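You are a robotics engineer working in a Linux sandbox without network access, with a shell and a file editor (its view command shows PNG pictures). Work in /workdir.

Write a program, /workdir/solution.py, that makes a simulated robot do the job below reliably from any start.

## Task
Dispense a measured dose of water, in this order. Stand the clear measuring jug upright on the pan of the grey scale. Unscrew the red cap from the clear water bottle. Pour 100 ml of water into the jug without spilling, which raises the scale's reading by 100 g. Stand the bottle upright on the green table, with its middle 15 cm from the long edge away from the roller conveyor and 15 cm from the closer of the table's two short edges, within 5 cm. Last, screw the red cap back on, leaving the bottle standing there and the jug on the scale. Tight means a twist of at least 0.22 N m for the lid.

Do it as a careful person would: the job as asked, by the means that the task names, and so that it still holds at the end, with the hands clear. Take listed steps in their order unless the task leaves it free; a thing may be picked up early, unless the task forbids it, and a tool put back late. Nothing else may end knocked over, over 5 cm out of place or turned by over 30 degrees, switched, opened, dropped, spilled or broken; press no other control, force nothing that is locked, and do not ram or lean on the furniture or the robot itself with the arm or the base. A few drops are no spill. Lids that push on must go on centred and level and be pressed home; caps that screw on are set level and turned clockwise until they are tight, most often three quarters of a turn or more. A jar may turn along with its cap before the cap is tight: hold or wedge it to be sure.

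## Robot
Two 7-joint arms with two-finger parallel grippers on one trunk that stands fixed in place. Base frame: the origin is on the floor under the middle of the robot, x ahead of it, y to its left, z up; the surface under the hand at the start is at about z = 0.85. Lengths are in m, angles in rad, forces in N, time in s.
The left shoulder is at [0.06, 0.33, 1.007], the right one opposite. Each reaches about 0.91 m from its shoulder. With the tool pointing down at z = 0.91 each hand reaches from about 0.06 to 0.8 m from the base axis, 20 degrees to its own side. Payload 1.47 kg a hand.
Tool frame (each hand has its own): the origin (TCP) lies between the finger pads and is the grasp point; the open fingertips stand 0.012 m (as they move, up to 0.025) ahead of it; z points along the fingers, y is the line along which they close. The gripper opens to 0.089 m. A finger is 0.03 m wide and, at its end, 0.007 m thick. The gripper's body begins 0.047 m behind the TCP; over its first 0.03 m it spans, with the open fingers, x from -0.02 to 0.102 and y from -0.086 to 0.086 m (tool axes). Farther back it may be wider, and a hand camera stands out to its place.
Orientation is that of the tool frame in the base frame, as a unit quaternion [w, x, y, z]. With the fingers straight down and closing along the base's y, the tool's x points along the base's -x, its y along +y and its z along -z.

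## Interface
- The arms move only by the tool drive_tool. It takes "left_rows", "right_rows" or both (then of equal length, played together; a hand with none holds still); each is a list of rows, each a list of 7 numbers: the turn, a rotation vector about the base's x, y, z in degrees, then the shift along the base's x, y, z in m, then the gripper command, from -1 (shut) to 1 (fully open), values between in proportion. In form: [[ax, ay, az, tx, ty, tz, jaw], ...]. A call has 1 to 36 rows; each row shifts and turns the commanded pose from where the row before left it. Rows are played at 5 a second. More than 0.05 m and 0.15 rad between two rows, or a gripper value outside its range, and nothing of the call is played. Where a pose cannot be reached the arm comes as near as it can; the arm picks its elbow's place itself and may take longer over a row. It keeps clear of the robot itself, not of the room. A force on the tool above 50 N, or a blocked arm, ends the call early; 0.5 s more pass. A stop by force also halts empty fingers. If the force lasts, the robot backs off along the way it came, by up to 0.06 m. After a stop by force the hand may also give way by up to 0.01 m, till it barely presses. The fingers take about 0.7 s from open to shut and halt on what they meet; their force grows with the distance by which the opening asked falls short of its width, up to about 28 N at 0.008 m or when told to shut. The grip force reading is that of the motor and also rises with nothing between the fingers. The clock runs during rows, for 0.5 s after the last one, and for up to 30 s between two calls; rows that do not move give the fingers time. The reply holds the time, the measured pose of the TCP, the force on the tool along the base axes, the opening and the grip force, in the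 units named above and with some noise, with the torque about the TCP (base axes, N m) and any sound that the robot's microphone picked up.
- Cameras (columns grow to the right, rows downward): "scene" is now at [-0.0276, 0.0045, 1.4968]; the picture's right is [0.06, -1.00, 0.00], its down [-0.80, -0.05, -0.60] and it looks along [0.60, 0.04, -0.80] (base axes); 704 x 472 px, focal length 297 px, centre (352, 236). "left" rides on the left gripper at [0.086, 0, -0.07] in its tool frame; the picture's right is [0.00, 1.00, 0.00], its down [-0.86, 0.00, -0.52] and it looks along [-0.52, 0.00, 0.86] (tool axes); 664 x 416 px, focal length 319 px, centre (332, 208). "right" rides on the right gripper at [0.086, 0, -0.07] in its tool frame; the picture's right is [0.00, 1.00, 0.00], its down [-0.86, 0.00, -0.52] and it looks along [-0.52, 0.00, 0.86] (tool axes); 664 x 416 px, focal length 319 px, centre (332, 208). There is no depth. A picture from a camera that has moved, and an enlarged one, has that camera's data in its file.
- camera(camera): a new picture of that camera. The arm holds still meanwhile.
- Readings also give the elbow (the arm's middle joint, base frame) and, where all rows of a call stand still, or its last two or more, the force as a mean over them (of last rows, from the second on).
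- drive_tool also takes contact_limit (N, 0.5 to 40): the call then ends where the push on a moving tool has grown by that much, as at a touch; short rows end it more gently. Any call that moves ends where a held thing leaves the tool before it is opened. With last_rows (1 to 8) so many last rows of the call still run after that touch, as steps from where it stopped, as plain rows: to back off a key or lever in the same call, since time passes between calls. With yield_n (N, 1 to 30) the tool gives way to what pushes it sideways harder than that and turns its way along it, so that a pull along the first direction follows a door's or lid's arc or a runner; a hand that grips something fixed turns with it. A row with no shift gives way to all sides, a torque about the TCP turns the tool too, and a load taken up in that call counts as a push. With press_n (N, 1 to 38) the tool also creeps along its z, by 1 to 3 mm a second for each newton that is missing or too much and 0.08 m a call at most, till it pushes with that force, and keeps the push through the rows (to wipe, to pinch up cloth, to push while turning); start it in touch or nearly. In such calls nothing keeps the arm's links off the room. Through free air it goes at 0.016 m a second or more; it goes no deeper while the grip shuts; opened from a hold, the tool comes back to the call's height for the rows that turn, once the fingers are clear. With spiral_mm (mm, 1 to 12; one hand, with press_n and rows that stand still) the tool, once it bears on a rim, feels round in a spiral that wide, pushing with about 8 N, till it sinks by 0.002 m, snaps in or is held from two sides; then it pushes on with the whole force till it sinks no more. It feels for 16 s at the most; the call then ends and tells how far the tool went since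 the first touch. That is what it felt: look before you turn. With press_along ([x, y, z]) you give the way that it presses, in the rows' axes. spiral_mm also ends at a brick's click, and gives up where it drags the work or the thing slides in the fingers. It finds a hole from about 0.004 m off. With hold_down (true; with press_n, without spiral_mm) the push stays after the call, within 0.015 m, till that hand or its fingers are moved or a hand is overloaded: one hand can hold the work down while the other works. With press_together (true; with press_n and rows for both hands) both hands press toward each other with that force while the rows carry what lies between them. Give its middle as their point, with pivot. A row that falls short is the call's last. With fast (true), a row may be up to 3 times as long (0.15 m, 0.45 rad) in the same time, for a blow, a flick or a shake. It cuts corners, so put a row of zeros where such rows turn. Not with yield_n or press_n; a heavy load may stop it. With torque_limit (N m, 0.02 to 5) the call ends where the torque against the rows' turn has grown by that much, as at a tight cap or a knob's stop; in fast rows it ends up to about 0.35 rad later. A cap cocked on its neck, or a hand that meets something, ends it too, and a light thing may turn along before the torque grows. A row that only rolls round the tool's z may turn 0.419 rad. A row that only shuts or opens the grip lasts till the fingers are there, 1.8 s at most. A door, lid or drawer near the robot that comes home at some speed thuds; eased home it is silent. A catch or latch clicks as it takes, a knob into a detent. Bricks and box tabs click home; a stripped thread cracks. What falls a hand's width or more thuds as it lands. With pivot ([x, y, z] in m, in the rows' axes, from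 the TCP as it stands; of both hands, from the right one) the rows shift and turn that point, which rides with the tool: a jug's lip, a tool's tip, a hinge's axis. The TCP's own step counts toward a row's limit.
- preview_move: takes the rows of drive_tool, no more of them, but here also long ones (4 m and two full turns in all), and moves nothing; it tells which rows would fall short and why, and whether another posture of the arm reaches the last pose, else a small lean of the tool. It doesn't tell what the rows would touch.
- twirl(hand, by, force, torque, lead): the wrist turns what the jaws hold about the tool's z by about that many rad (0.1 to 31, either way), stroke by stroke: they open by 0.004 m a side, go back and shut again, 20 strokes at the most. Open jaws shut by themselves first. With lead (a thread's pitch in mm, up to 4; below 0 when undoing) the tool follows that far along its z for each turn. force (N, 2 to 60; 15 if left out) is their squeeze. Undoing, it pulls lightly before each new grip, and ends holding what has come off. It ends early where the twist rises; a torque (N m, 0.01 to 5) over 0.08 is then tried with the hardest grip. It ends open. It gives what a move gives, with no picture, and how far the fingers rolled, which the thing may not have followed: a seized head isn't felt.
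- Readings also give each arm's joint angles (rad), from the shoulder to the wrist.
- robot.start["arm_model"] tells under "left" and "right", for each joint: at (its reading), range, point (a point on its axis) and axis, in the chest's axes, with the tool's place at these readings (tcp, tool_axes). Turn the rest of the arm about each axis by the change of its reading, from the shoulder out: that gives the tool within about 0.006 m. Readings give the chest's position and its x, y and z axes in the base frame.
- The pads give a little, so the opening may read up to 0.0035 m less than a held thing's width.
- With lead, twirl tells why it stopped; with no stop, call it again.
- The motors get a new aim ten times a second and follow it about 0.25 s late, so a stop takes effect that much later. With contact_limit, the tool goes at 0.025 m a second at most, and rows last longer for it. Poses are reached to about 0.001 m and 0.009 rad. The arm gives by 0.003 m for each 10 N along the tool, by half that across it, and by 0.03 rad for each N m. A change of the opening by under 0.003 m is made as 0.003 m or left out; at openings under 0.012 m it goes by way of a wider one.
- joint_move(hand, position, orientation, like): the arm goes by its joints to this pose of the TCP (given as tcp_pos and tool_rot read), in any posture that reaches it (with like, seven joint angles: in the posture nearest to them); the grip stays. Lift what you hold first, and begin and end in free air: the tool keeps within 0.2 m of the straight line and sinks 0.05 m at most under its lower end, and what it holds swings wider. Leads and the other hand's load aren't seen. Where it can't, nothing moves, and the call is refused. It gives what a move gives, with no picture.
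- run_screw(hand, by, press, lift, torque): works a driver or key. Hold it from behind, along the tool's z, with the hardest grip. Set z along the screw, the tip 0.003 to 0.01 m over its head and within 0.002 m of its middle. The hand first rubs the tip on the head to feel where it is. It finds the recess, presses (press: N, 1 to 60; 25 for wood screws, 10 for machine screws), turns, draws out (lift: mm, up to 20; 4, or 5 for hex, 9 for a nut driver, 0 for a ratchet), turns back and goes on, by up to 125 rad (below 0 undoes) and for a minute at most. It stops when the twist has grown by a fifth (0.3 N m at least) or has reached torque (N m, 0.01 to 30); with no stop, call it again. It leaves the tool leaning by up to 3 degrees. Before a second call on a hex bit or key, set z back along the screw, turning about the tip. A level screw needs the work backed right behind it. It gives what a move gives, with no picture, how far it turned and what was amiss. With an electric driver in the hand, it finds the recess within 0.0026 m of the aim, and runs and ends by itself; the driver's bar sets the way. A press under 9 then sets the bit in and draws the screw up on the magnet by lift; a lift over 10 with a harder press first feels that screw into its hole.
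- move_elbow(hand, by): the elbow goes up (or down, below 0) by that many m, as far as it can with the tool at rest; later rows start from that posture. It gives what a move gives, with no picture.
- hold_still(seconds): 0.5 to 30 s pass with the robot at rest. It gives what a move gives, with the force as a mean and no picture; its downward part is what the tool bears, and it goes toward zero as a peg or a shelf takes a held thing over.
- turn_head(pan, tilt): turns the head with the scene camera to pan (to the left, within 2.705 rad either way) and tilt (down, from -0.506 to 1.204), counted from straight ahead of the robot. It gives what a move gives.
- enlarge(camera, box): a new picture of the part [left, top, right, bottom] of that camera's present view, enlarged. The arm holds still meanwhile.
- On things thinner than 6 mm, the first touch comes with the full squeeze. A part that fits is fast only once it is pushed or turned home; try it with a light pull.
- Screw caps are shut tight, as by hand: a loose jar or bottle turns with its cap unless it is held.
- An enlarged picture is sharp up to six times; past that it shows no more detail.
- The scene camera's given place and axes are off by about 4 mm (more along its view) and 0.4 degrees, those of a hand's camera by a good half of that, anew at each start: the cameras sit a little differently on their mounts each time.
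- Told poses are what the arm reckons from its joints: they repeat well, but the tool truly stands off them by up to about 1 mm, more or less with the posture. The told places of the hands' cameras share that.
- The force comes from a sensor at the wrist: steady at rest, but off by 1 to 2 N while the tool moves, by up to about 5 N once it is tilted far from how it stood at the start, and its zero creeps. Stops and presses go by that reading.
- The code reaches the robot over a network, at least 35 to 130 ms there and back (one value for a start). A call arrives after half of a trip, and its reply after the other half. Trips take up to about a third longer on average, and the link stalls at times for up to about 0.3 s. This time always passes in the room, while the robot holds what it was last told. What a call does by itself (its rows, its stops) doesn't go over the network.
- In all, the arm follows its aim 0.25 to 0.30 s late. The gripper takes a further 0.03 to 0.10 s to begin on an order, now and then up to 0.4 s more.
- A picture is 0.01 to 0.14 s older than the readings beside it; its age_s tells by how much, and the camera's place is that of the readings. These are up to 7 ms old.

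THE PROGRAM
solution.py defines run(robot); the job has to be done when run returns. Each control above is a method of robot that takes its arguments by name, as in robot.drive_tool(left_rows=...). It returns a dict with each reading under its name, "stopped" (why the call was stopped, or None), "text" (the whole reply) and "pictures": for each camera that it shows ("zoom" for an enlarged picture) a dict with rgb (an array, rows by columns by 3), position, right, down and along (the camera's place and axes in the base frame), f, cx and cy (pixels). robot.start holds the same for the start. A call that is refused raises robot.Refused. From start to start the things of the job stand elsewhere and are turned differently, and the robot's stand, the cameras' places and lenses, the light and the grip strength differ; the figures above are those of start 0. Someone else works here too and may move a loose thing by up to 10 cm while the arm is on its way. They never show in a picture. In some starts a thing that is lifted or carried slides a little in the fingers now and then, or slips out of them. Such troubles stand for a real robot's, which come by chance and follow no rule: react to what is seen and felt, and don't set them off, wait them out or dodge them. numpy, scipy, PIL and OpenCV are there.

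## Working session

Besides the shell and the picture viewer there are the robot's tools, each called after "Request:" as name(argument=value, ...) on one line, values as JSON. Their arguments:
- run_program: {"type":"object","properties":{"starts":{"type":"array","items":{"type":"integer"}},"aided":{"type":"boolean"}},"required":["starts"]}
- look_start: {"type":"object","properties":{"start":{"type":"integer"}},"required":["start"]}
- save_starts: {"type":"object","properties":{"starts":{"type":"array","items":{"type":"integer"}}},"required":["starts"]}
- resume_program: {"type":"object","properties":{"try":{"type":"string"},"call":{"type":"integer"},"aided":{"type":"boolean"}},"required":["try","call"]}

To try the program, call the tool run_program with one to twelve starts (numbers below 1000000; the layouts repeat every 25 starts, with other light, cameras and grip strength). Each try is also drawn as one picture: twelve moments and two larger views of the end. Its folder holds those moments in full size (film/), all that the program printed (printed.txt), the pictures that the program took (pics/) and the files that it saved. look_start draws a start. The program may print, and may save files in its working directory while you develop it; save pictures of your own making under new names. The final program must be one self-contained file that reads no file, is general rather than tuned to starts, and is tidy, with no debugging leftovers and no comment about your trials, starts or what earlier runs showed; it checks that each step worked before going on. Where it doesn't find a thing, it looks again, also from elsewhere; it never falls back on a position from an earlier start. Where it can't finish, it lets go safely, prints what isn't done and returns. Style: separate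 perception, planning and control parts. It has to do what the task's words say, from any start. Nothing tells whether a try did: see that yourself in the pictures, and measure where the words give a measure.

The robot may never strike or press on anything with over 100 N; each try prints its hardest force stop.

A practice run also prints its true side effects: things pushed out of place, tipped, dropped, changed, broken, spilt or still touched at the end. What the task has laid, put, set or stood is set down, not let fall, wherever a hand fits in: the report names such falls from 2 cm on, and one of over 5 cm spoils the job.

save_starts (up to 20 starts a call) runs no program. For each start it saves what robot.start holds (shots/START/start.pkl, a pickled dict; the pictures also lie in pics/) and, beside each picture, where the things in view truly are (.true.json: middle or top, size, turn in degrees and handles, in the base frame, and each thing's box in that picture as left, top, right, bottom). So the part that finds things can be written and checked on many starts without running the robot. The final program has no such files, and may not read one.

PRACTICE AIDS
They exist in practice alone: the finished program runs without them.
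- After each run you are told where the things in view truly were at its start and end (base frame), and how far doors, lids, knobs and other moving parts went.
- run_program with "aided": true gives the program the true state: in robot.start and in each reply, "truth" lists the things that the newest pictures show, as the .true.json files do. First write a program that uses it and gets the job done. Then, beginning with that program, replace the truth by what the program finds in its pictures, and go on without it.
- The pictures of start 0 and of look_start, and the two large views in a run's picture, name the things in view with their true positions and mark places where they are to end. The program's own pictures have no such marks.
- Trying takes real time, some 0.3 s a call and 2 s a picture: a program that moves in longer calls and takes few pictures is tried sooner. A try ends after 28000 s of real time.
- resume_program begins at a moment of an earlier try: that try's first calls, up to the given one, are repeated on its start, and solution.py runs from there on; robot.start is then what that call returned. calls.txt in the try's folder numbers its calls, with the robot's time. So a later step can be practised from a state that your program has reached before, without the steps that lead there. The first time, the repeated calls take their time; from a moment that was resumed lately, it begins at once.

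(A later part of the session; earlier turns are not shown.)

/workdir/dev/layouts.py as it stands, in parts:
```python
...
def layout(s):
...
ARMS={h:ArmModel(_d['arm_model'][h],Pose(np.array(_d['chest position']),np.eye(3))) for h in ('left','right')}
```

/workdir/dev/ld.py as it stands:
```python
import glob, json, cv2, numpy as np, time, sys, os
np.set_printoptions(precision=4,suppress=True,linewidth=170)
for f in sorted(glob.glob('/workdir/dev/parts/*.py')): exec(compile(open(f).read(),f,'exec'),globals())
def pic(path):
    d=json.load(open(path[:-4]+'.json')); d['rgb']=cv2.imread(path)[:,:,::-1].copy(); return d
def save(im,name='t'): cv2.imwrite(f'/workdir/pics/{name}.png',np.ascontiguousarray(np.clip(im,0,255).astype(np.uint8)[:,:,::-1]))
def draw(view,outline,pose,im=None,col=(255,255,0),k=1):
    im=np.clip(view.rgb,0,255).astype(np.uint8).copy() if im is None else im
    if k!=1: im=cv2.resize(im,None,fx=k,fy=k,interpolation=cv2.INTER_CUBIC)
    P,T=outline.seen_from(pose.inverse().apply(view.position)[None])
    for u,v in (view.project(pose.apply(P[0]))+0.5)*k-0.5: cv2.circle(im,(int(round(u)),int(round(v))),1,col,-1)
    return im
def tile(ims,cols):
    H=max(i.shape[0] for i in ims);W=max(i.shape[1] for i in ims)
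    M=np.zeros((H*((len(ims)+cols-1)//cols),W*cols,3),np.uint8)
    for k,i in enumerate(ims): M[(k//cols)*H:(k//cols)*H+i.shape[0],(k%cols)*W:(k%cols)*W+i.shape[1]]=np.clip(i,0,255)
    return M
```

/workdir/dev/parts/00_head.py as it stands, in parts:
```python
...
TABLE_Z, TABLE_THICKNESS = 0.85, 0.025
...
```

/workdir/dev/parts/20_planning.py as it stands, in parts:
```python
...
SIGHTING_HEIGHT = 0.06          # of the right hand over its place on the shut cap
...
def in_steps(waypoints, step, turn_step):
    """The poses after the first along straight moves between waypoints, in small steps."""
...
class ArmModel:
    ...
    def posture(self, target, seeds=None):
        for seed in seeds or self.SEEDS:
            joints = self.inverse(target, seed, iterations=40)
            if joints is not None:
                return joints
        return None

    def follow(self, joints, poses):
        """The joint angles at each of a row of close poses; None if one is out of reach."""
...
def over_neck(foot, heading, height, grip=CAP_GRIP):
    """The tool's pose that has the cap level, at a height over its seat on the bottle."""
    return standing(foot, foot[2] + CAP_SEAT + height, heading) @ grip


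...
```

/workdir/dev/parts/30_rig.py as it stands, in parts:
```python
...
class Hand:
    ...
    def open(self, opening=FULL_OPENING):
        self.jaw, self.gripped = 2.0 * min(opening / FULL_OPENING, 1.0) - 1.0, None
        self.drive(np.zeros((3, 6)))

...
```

```bash
cd /workdir; cat dev/hooks.py dev/devlog.py dev/resume.py; cat dev/parts/12_display.py; cat dev/layouts.py; ls runs | tail -20
```

```text
# ---- dev scenarios
_SC = {}
def _loosen(hand, extra=0.006, rows=1):
    jaw = hand.jaw
    hand.jaw = 2.0 * (hand.width + extra) / FULL_OPENING - 1.0
    hand.drive(np.zeros((rows, 6))); hand.jaw = jaw; hand.drive(np.zeros((2, 6)))
    print("HOOK loosened", hand.side, file=_LOG); print("HOOK", _SC)
def _once(name):
    if _SC.get("name") == name and not _SC.get("done"):
        _SC["done"] = True; return True
_shc = Job.sight_held_cap
def _shc2(self, h):
    r = _shc(self, h)
    return CAP_GRIP.shifted(-0.024 * UP) if _once("deep") else r
Job.sight_held_cap = _shc2
_ws = Job.watch_scale
def _ws2(self):
    r = _ws(self)
    if _once("capdrop"): _loosen(self.right)
    return r
Job.watch_scale = _ws2
_mv = Hand.move
def _mv2(self, w, step=0.03, **k):
    if self.load == "cap" and step == 0.006 and _once("capneck"):
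        _mv(self, [self.pose.shifted(0.008 * UP)], step=step); _loosen(self); self.check_load()
    if self.load == "cap" and step == 0.006 and _once("caplift"):
        _mv(self, [self.pose.shifted(0.07 * UP)], step=step); _loosen(self); self.check_load()
    if self.load == "jug" and k.get("touch") and step == 0.012:
        d = _JOB[0].scene.distance_to_scale(self.pose.p + self.pose.R @ _JOB[1])
        if (d < 0.025 and _once("jugedge")) or (d < 0.12 and _once("jugtable")): _loosen(self, 0.003)
    return _mv(self, w, step=step, **k)
Hand.move = _mv2
_JOB = [None, None]
_cj = Job.carry_jug
def _cj2(self, hand):
    _JOB[:] = self, hand.pose.inverse().apply(self.scene.jug.p); return _cj(self, hand)
Job.carry_jug = _cj2
_pd = Job.pour_a_dash
def _pd2(self, d):
    if _once("tiltslip"):
        self.tip_through([0.3], 0.06); _loosen(self.left, 0.004)
    if _once("stop"): raise JobError("test")
    return _pd(self, d)
Job.pour_a_dash = _pd2
_run = run
def run(robot):
    b = [x for x in robot.start["truth"] if x["name"] == "deionised water bottle"][0]["centre"]
    for (x, y), name in _MAP.items():
        if abs(b[0] - x) + abs(b[1] - y) < 0.004: _SC["name"] = name
    _run(robot)


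# ---- dev logging (not in the final file)
import functools, traceback
np.set_printoptions(precision=4, suppress=True, linewidth=200)
_LOG = open("log.txt", "w", buffering=1)
_N = [0]
_TR = {}
def _fmt(x):
    if isinstance(x, Sighting): return f"S({_fmt(x.pose)} q={x.quality:.2f})"
    if isinstance(x, Pose): return f"P({x.p} z{x.R[:,2].round(2)} yaw {np.degrees(x.yaw):.0f} tilt {np.degrees(x.tilt):.0f})"
    if isinstance(x, tuple): return "(" + ", ".join(map(_fmt, x)) + ")"
    return str(x)[:200]
_call = Rig.call
def _logged(self, control, **a):
    _N[0] += 1
    try: r = _call(self, control, **a)
    except Setback as e:
        print(_N[0], control, "REFUSED", e, file=_LOG); raise
    side = a.get("hand") or ("left" if "left_rows" in a else "right" if "right_rows" in a else None)
    line = f"{_N[0]} t={r.get('time_s')} {control} " + " ".join(f"{k}={len(v) if k.endswith('rows') else v}" for k, v in a.items() if k not in ("position", "orientation", "like"))
    if side: line += f" | {r[side+'_tcp_pos']} q{[round(x,1) for x in r[side+'_joint angles']]} F{r[side+'_ft_force']} T{r[side+'_ft_torque']} w{r[side+'_grip_width']}"
    if control == "hold_still": line += f" L F{r['left_ft_force']} T{r['left_ft_torque']} R F{r['right_ft_force']}"
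    ex = {k: v for k, v in r.items() if not k.startswith(("left", "right", "chest", "head", "truth", "pictures", "text", "time")) and v}
    if ex: line += f" {ex}"
    print(line, file=_LOG)
    t = r.get("truth")
    if t:
        if isinstance(t, dict): t = t.get("things", t)
        for x in t:
            v = (x.get("centre") or x.get("top"), x.get("yaw"), x.get("tilt"))
            short = {"measuring jug": "jug", "deionised water bottle": "bottle", "lid": "cap", "kitchen scale pan": "pan"}.get(x["name"])
            if short and v[0][0] < 0.85 and _TR.get(x["name"]) != v:
                _TR[x["name"]] = v
                held = [h for h in self.hands.values() if h.load == short]
                extra = f" INHAND {held[0].pose.inverse().apply(np.array(v[0], float)).round(4)}" if held else ""
                print("      truth", short, *v, extra, file=_LOG)
    return r
Rig.call = _logged
def _wrap(f, name):
    @functools.wraps(f)
    def g(*a, **k):
        r = f(*a, **k); print("   ", name, "->", _fmt(r), file=_LOG); return r
    return g
for _n in "find_table find_scale find_upright_jug find_lying_jug refit_pinched_jug find_bottle cap_rise find_held_cap bottle_slide find_loose_cap read_display".split() + globals().get("_MORE", []):
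    if _n in globals(): globals()[_n] = _wrap(globals()[_n], _n)
def _step(f, name):
    @functools.wraps(f)
    def g(*a, **k):
        print("==", name, file=_LOG)
        try: r = f(*a, **k)
        except Exception as e:
            print("== exception in", name, repr(e), file=_LOG); raise
        if r is not None: print("==", name, "->", _fmt(r), file=_LOG)
        return r
    return g
for _n, _f in list(vars(Job).items()):
    if callable(_f) and not _n.startswith("_") and _n not in ("read_scale", "tip_through", "steady_grams", "pour_a_dash", "check_lip", "see_neck", "attempt"): setattr(Job, _n, _step(_f, _n))
_dn = Doser.note
def _dn2(self, missing):
    print(f"    DASH {np.degrees(self.tilt):.2f} {self.seconds:.1f}s kept {self.kept:.0f} -> missing {missing}", file=_LOG); _dn(self, missing)
Doser.note = _dn2
_rf = Hand.resting_force
def _rf2(self, *a):
    r = _rf(self, *a); print("    REST", self.side, self.load, r, file=_LOG); return r
Hand.resting_force = _rf2

import pickle
def resumed(robot, start):
    real = robot.start
    class Fake:
        def __getattr__(s, n): return getattr(robot, n)
    f = Fake(); f.start = pickle.load(open(f"/workdir/shots/{start}/start.pkl", "rb"))
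    job = Job(f); job.rig.readings.update(real); return job

# ---- The scale's display -------------------------------------------------------------

GLYPH_SIZE = (7, 10)            # columns and rows of ink levels from 0 to 9
GLYPHS = [
    "0389830188489149303945920296691019669101965920296493049418858810389830",
    "0278400388850044384000038400003840000384000038400003840023586325888886",
    "0478840387578347203850000485000288100388300388200187100058755536888886",
    "0478740387478336103840000483003784000368710000285571028648747840478750",
    "0005970002998000678800392880185088058108808644884888899800008800000870",
    "3888883495333149300005956520598898334204960000297451039659758931588740",
    "0278840188579239401315923310687898169515956920196493029618847930279840",
    "6888896355569600005820002950000781000395000069200018800002960000385000",
    "0588851486269458303953851593058885027646836820286681028748525951578851",
    "0489720397488169203946910296595159618987860133295131049329758810488720",
]
DISPLAY_STEP = 0.0002


def display_ink(view, scale):
    """The display, seen straight and upright, as ink from 0 to 1; None if it isn't seen."""
    rows, columns = np.meshgrid(np.arange(-0.034, 0.034, DISPLAY_STEP),
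                                np.arange(-0.052, 0.052, DISPLAY_STEP), indexing="ij")
    points = scale.apply(DISPLAY_CENTRE + np.dstack([rows, columns, np.zeros_like(rows)]))
    image = view.sample(view.rgb, points)
    r, g, b = cv2.GaussianBlur(image, (0, 0), 2.0).transpose(2, 0, 1)
    height, width = (np.array(DISPLAY_SIZE) / DISPLAY_STEP).astype(int)
    glow = np.clip(2 * g - r - b, -10.0, 40.0) * (g > 0.7 * np.percentile(g, 80))
    sums = cv2.matchTemplate(np.float32(glow), np.ones((height, width), np.float32),
                             cv2.TM_CCORR)
    top, left = np.unravel_index(np.argmax(sums), sums.shape)
    grey = image[top + 2:top + height - 6, left + 8:left + width - 8].mean(axis=2)
    paper, black = np.percentile(grey, 70), np.percentile(grey, 1)
    return np.clip((paper - grey) / (paper - black), 0, 1) if black < 0.65 * paper else None


def glyph_boxes(ink):
    """Left, top, width and height of each character, from left to right."""
    _, _, stats, _ = cv2.connectedComponentsWithStats((ink > 0.55).astype(np.uint8))
    boxes = []
    for left, top, width, height, _ in sorted(map(tuple, stats[1:])):
        if 0.011 < height * DISPLAY_STEP < 0.018:
            count = max(1, round(width / height / 0.75))
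            boxes += [(left + k * width / count, top, width / count, height)
                      for k in range(count)]
    return boxes


def glyph_image(ink, box):
    left, top, width, height = box
    patch = cv2.getRectSubPix(ink, (round(0.75 * height), int(height)),
                              (left + (width - 1) / 2, top + (height - 1) / 2))
    return cv2.resize(patch, GLYPH_SIZE, interpolation=cv2.INTER_AREA).ravel()


def read_display(view, scale):
    """The grams on the display; None unless all of it reads cleanly."""
    ink = display_ink(view, scale)
    boxes = [] if ink is None else glyph_boxes(ink)
    if not 2 <= len(boxes) <= 5:
        return None
    digits, unit_sign = boxes[:-1], boxes[-1]
    off_centre = (digits[0][0] + unit_sign[0] + unit_sign[2] - ink.shape[1]) / 2 * DISPLAY_STEP
    if unit_sign[1] < digits[-1][1] + 0.12 * digits[-1][3] or abs(off_centre) > 0.003:
        return None
    patterns = np.array([[int(level) for level in glyph] for glyph in GLYPHS], float)
    grams = 0
    for box in digits:
        likeness = np.corrcoef(glyph_image(ink, box), patterns)[0, 1:]
        if not likeness.max() > 0.85:
            return None
        grams = 10 * grams + int(np.argmax(likeness))
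    return grams
import pickle
def layout(s):
    T={}
    for f in glob.glob(f'/workdir/shots/{s}/pics/*.true.json')+glob.glob(f'/workdir/shots/{s}/*.true.json'):
        t=json.load(open(f)); t=t.get('things',t) if isinstance(t,dict) else t
        for x in t: T[x['name']]=x
    pan=np.array(T['kitchen scale pan']['top']); j=T['measuring jug']; y=np.radians(j['yaw'])
    sc=Scene(standing(pan-[0.36,0.352,0],TABLE_Z),standing(pan+[0,0.018,0],TABLE_Z,np.pi/2))
    sc.bottle=standing(T['deionised water bottle']['centre'],TABLE_Z)
    if j['tilt']<5: sc.jug=standing(np.array(j['centre'])-0.0155*heading_vector(y),TABLE_Z,y)
    else:
        d='/workdir/runs/011_start3/pics/'; sc.jug=find_lying_jug([View(pic(d+'008_zoom.png'))],square_around(j['centre'],0.05)).pose
    return sc
_d=pickle.load(open('/workdir/shots/0/start.pkl','rb'))
ARMS={h:ArmModel(_d['arm_model'][h],Pose(np.array(_d['chest position']),np.eye(3))) for h in ('left','right')}
024_start113
024_start114
024_start115
024_start116
024_start117
024_start118
024_start119
024_start120
024_start121
024_start122
024_start123
025_start112
026_start100
026_start101
026_start102
026_start104
026_start105
026_start108
026_start109
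026_start110
```

```bash
cd /workdir; tail -5 solution.py | head -3; grep -n "_MAP *=" solution.py; for s in 109 110; do echo == $s; cat runs/026_start$s/printed.txt | tail -30; done
```

```text
def run(robot):
    b = [x for x in robot.start["truth"] if x["name"] == "deionised water bottle"][0]["centre"]
    for (x, y), name in _MAP.items():
2152:_MAP={(0.43,-0.115):"deep",(0.386,-0.193):"capdrop",(0.457,-0.281):"capneck",(0.491,-0.1):"caplift",(0.458,-0.206):"jugedge",(0.449,-0.227):"jugtable",(0.452,0.013):"tiltslip",(0.494,-0.309):"stop"}
== 109
  File "solution.py", line 1651, in attempt
    return step()
  File "solution.py", line 2136, in g
    try: r = f(*a, **k)
             ~^^^^^^^^^
  File "solution.py", line 1892, in pour
    self.hold_bottle()
    ~~~~~~~~~~~~~~~~^^
  File "solution.py", line 2136, in g
    try: r = f(*a, **k)
             ~^^^^^^^^^
  File "solution.py", line 1813, in hold_bottle
    self.grip_bottle(distances=(0.06, 0.03, 0.0))
    ~~~~~~~~~~~~~~~~^^^^^^^^^^^^^^^^^^^^^^^^^^^^^
  File "solution.py", line 2136, in g
    try: r = f(*a, **k)
             ~^^^^^^^^^
  File "solution.py", line 1818, in grip_bottle
    self.sight_neck()
    ~~~~~~~~~~~~~~~^^
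  File "solution.py", line 2136, in g
    try: r = f(*a, **k)
             ~^^^^^^^^^
  File "solution.py", line 1784, in sight_neck
    right.jump(above, right.arm.posture(above))
    ~~~~~~~~~~^^^^^^^^^^^^^^^^^^^^^^^^^^^^^^^^^
  File "solution.py", line 1476, in jump
    orientation=quaternion.tolist(), like=joints.tolist())["stopped"]
                                          ^^^^^^^^^^^^^
AttributeError: 'NoneType' object has no attribute 'tolist'
== 110
Trying again: the jug can't be carried as it is held.
Trying again: the jug can't be carried as it is held.
Stopped: test. Not done: pour the water; stand the bottle in its place; screw the cap on; clear the hands.
```

```bash
cd /workdir; grep -n "pinch_jug\|refit\|carry_jug\|find_upright_jug\|truth jug" runs/026_start110/log.txt | head -40; grep -c "bottle_slide -> None" runs/02[34]_start*/log.txt; grep -h "bottle_slide" runs/02[34]_start*/log.txt | wc -l; cat dev/t13.py | head -60
```

```text
3:      truth jug [0.523, 0.226, 0.922] 4.0 0 
21:    find_upright_jug -> S(P([0.5052 0.2224 0.85  ] z[0. 0. 1.] yaw 4 tilt 0) q=0.79)
24:    find_upright_jug -> S(P([0.5046 0.2227 0.85  ] z[0. 0. 1.] yaw 4 tilt 0) q=0.83)
26:== pinch_jug
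35:    find_upright_jug -> S(P([0.5116 0.2244 0.85  ] z[0. 0. 1.] yaw 0 tilt 0) q=0.44)
41:      truth jug [0.528, 0.226, 0.923] 9.0 0  INHAND [0.007  0.0514 0.0534]
44:    refit_pinched_jug -> S(P([0.5111 0.2225 0.85  ] z[0. 0. 1.] yaw 9 tilt 0) q=0.44)
45:== pinch_jug -> <<run_path>.Hand object at 0x7f743f5ee7b0>
46:== carry_jug
47:== exception in carry_jug Setback("the jug can't be carried as it is held")
55:      truth jug [0.528, 0.225, 0.922] 9.0 0 
65:    find_upright_jug -> S(P([0.5101 0.221  0.85  ] z[0. 0. 1.] yaw 9 tilt 0) q=0.82)
67:== pinch_jug
76:    find_upright_jug -> S(P([0.517  0.2232 0.85  ] z[0. 0. 1.] yaw 5 tilt 0) q=0.43)
82:      truth jug [0.532, 0.226, 0.923] 13.0 0  INHAND [0.0062 0.0521 0.0539]
85:    refit_pinched_jug -> S(P([0.5158 0.2217 0.85  ] z[0. 0. 1.] yaw 13 tilt 0) q=0.43)
86:== pinch_jug -> <<run_path>.Hand object at 0x7f743f5ee7b0>
87:== carry_jug
88:== exception in carry_jug Setback("the jug can't be carried as it is held")
96:      truth jug [0.532, 0.226, 0.922] 12.0 0 
106:    find_upright_jug -> S(P([0.5145 0.2206 0.85  ] z[0. 0. 1.] yaw 12 tilt 0) q=0.81)
108:== pinch_jug
117:    find_upright_jug -> S(P([0.521  0.2238 0.85  ] z[0. 0. 1.] yaw 14 tilt 0) q=0.70)
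123:      truth jug [0.537, 0.223, 0.924] 7.0 1  INHAND [-0.007  -0.0561  0.0539]
126:    refit_pinched_jug -> S(P([0.5206 0.2212 0.85  ] z[0. 0. 1.] yaw 8 tilt 0) q=0.36)
127:== pinch_jug -> <<run_path>.Hand object at 0x7f743f5ee7b0>
128:== carry_jug
130:      truth jug [0.537, 0.224, 0.963] 7.0 1  INHAND [-0.007  -0.0575  0.0547]
136:      truth jug [0.559, 0.189, 0.964] 6.0 1  INHAND [-0.0073 -0.0569  0.0541]
138:      truth jug [0.559, 0.189, 0.963] 6.0 1  INHAND [-0.0073 -0.0568  0.0543]
141:      truth jug [0.581, 0.154, 0.964] 5.0 1  INHAND [-0.007  -0.0568  0.054 ]
143:      truth jug [0.581, 0.154, 0.963] 5.0 1  INHAND [-0.0073 -0.0563  0.055 ]
146:      truth jug [0.603, 0.119, 0.963] 4.0 1  INHAND [-0.0075 -0.0564  0.0542]
150:      truth jug [0.625, 0.085, 0.963] 3.0 1  INHAND [-0.0072 -0.0567  0.0548]
154:      truth jug [0.648, 0.05, 0.963] 2.0 1  INHAND [-0.007  -0.0565  0.0544]
158:      truth jug [0.67, 0.015, 0.963] 1.0 1  INHAND [-0.0074 -0.0566  0.0545]
160:      truth jug [0.67, 0.015, 0.964] 1.0 1  INHAND [-0.0069 -0.0564  0.0539]
163:      truth jug [0.692, -0.019, 0.963] 0.0 1  INHAND [-0.0074 -0.0566  0.0543]
167:      truth jug [0.714, -0.053, 0.963] -1.0 1  INHAND [-0.0074 -0.0567  0.0542]
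169:      truth jug [0.714, -0.054, 0.963] -1.0 1  INHAND [-0.0074 -0.0559  0.0545]
runs/023_start103/log.txt:0
runs/023_start106/log.txt:0
runs/023_start107/log.txt:0
runs/023_start111/log.txt:0
runs/024_start112/log.txt:0
runs/024_start113/log.txt:0
runs/024_start114/log.txt:0
runs/024_start115/log.txt:0
runs/024_start116/log.txt:0
runs/024_start117/log.txt:0
runs/024_start118/log.txt:0
runs/024_start119/log.txt:0
runs/024_start120/log.txt:0
runs/024_start121/log.txt:0
runs/024_start122/log.txt:0
runs/024_start123/log.txt:0
0
exec(open('/workdir/dev/ld.py').read()); exec(open('/workdir/dev/layouts.py').read())
rng=np.random.default_rng(1); bad=0
def show(tag,sc):
    t=time.time(); g=plan_jug_grasp(ARMS,sc); t1=time.time()-t
    head='%s mid %s mouth %.0f'%(tag,sc.jug.apply(JUG_LOAD.middle)[:2].round(2),np.degrees(heading_of(sc.jug.R[:,2])))
    if g is None: print(head,'NO PLAN %.0fs'%t1); return
    tool=sc.jug@g.grip
    print(head,g.side,'%.0fs cost %.1f'%(t1,g.cost),'az %.0f lean %.0f pitch %.0f'%(np.degrees(heading_of(g.grip.p)),180-np.degrees(g.grip.tilt),np.degrees(np.arcsin(-tool.R[2,2]))),g.approach.last_joints.round(1))
show('3',layout(3))
for k in range(25):
    sc=layout(k); mid=sc.jug.p if k!=3 else sc.jug.apply(JUG_LOAD.middle)
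    for _ in range(50):
        j=standing(mid,0,rng.uniform(0,6.28))@lying_rest(rng.choice([1,-1]))
        if clearance(placed_spheres([j],JUG_SPHERES),sc.bottle_solids()+[sc.scale_solid()]+sc.equipment())>0.02: break
    sc.jug=j; show(k,sc)
```

```bash
cd /workdir; for f in runs/02[56]_start*/log.txt; do echo $f $(grep -c "bottle_slide -> None" $f) $(grep -c "bottle_slide -> \[" $f); done; grep -h "bottle_slide" runs/026_start10[04]/log.txt | head -30; cat dev/ld.py
```

```text
runs/026_start100/log.txt 0 19
runs/026_start101/log.txt 0 21
runs/026_start102/log.txt 0 20
runs/026_start104/log.txt 0 18
runs/026_start105/log.txt 0 18
runs/026_start108/log.txt 0 19
runs/026_start109/log.txt 3 1
runs/026_start110/log.txt 0 0
    bottle_slide -> [ 0.0005  0.     -0.0004]
    bottle_slide -> [ 0.0008  0.     -0.0008]
    bottle_slide -> [ 0.0005  0.     -0.0001]
    bottle_slide -> [ 0.0006  0.     -0.001 ]
    bottle_slide -> [ 0.0007  0.     -0.0005]
    bottle_slide -> [ 0.0004  0.     -0.0005]
    bottle_slide -> [ 0.0006  0.     -0.0002]
    bottle_slide -> [ 0.0008  0.     -0.0011]
    bottle_slide -> [ 0.0006  0.     -0.0004]
    bottle_slide -> [ 0.0005  0.     -0.0002]
    bottle_slide -> [ 0.0006  0.     -0.0011]
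    bottle_slide -> [ 0.0007  0.     -0.0006]
    bottle_slide -> [ 0.0002  0.     -0.0007]
    bottle_slide -> [ 0.0003  0.     -0.0009]
    bottle_slide -> [ 0.0005  0.     -0.0004]
    bottle_slide -> [ 0.0004  0.     -0.0008]
    bottle_slide -> [ 0.0004  0.     -0.0001]
    bottle_slide -> [ 0.0006  0.     -0.0007]
    bottle_slide -> [ 0.0007  0.     -0.0004]
    bottle_slide -> [-0.0016  0.     -0.    ]
    bottle_slide -> [-0.0017  0.     -0.0002]
    bottle_slide -> [-0.0016  0.      0.0003]
    bottle_slide -> [-0.0017  0.      0.0013]
    bottle_slide -> [-0.0017  0.      0.0004]
    bottle_slide -> [-0.0016  0.      0.0005]
    bottle_slide -> [-0.0018  0.      0.0011]
    bottle_slide -> [-0.0015  0.      0.001 ]
    bottle_slide -> [-0.0018  0.      0.0013]
    bottle_slide -> [-0.0017  0.      0.0007]
    bottle_slide -> [-0.0015  0.      0.0006]
import glob, json, cv2, numpy as np, time, sys, os
np.set_printoptions(precision=4,suppress=True,linewidth=170)
for f in sorted(glob.glob('/workdir/dev/parts/*.py')): exec(compile(open(f).read(),f,'exec'),globals())
def pic(path):
    d=json.load(open(path[:-4]+'.json')); d['rgb']=cv2.imread(path)[:,:,::-1].copy(); return d
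def save(im,name='t'): cv2.imwrite(f'/workdir/pics/{name}.png',np.ascontiguousarray(np.clip(im,0,255).astype(np.uint8)[:,:,::-1]))
def draw(view,outline,pose,im=None,col=(255,255,0),k=1):
    im=np.clip(view.rgb,0,255).astype(np.uint8).copy() if im is None else im
    if k!=1: im=cv2.resize(im,None,fx=k,fy=k,interpolation=cv2.INTER_CUBIC)
    P,T=outline.seen_from(pose.inverse().apply(view.position)[None])
    for u,v in (view.project(pose.apply(P[0]))+0.5)*k-0.5: cv2.circle(im,(int(round(u)),int(round(v))),1,col,-1)
    return im
def tile(ims,cols):
    H=max(i.shape[0] for i in ims);W=max(i.shape[1] for i in ims)
    M=np.zeros((H*((len(ims)+cols-1)//cols),W*cols,3),np.uint8)
    for k,i in enumerate(ims): M[(k//cols)*H:(k//cols)*H+i.shape[0],(k%cols)*W:(k%cols)*W+i.shape[1]]=np.clip(i,0,255)
    return M
```

```bash
cd /workdir; cat > dev/t30.py <<'EOF'
exec(open('/workdir/dev/ld.py').read()); exec(open('/workdir/dev/layouts.py').read())
arm=ARMS['right']
print(arm.limits.round(2))
for y in np.arange(-0.4,0.31,0.1):
    row=[]
    for x in np.arange(0.3,0.72,0.02):
        foot=np.array([x,y,TABLE_Z]); above=over_neck(foot,-np.pi/2,0.11)
        q=arm.posture(above)
        ok=q is not None and arm.follow(q,in_steps([above]+[over_neck(foot,h,SIGHTING_HEIGHT) for h in (-np.pi/2,0,np.pi/2)],0.03,0.2)) is not None
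        row.append('#' if ok else ('+' if q is not None else '.'))
    print('%.2f'%y,''.join(row))
print([ (round(layout(k).bottle.p[0],2),round(layout(k).bottle.p[1],2)) for k in range(25) if k!=3])
EOF
python dev/t30.py | sed 's/np.float64//g'
```

```text
[[-2.9   2.9 ]
 [-1.87  1.91]
 [-2.9   2.9 ]
 [ 0.1   3.01]
 [-2.9   2.9 ]
 [-1.51  2.96]
 [-2.9   2.9 ]]
-0.40 ##############.......
-0.30 ###############......
-0.20 ##############.......
-0.10 ############.........
-0.00 #########............
0.10 ####.................
0.20 .....................
0.30 .....................
[((0.43), (-0.12)), ((0.39), (-0.19)), ((0.46), (-0.28)), ((0.49), (-0.1)), ((0.46), (-0.21)), ((0.48), (-0.09)), ((0.47), (-0.09)), ((0.45), (-0.23)), ((0.45), (0.01)), ((0.49), (-0.31)), ((0.43), (-0.09)), ((0.41), (-0.15)), ((0.4), (-0.02)), ((0.45), (-0.22)), ((0.34), (-0.04)), ((0.43), (-0.21)), ((0.39), (-0.08)), ((0.43), (-0.13)), ((0.48), (-0.15)), ((0.43), (-0.22)), ((0.46), (-0.25)), ((0.53), (-0.19)), ((0.46), (-0.1)), ((0.58), (-0.16))]
```

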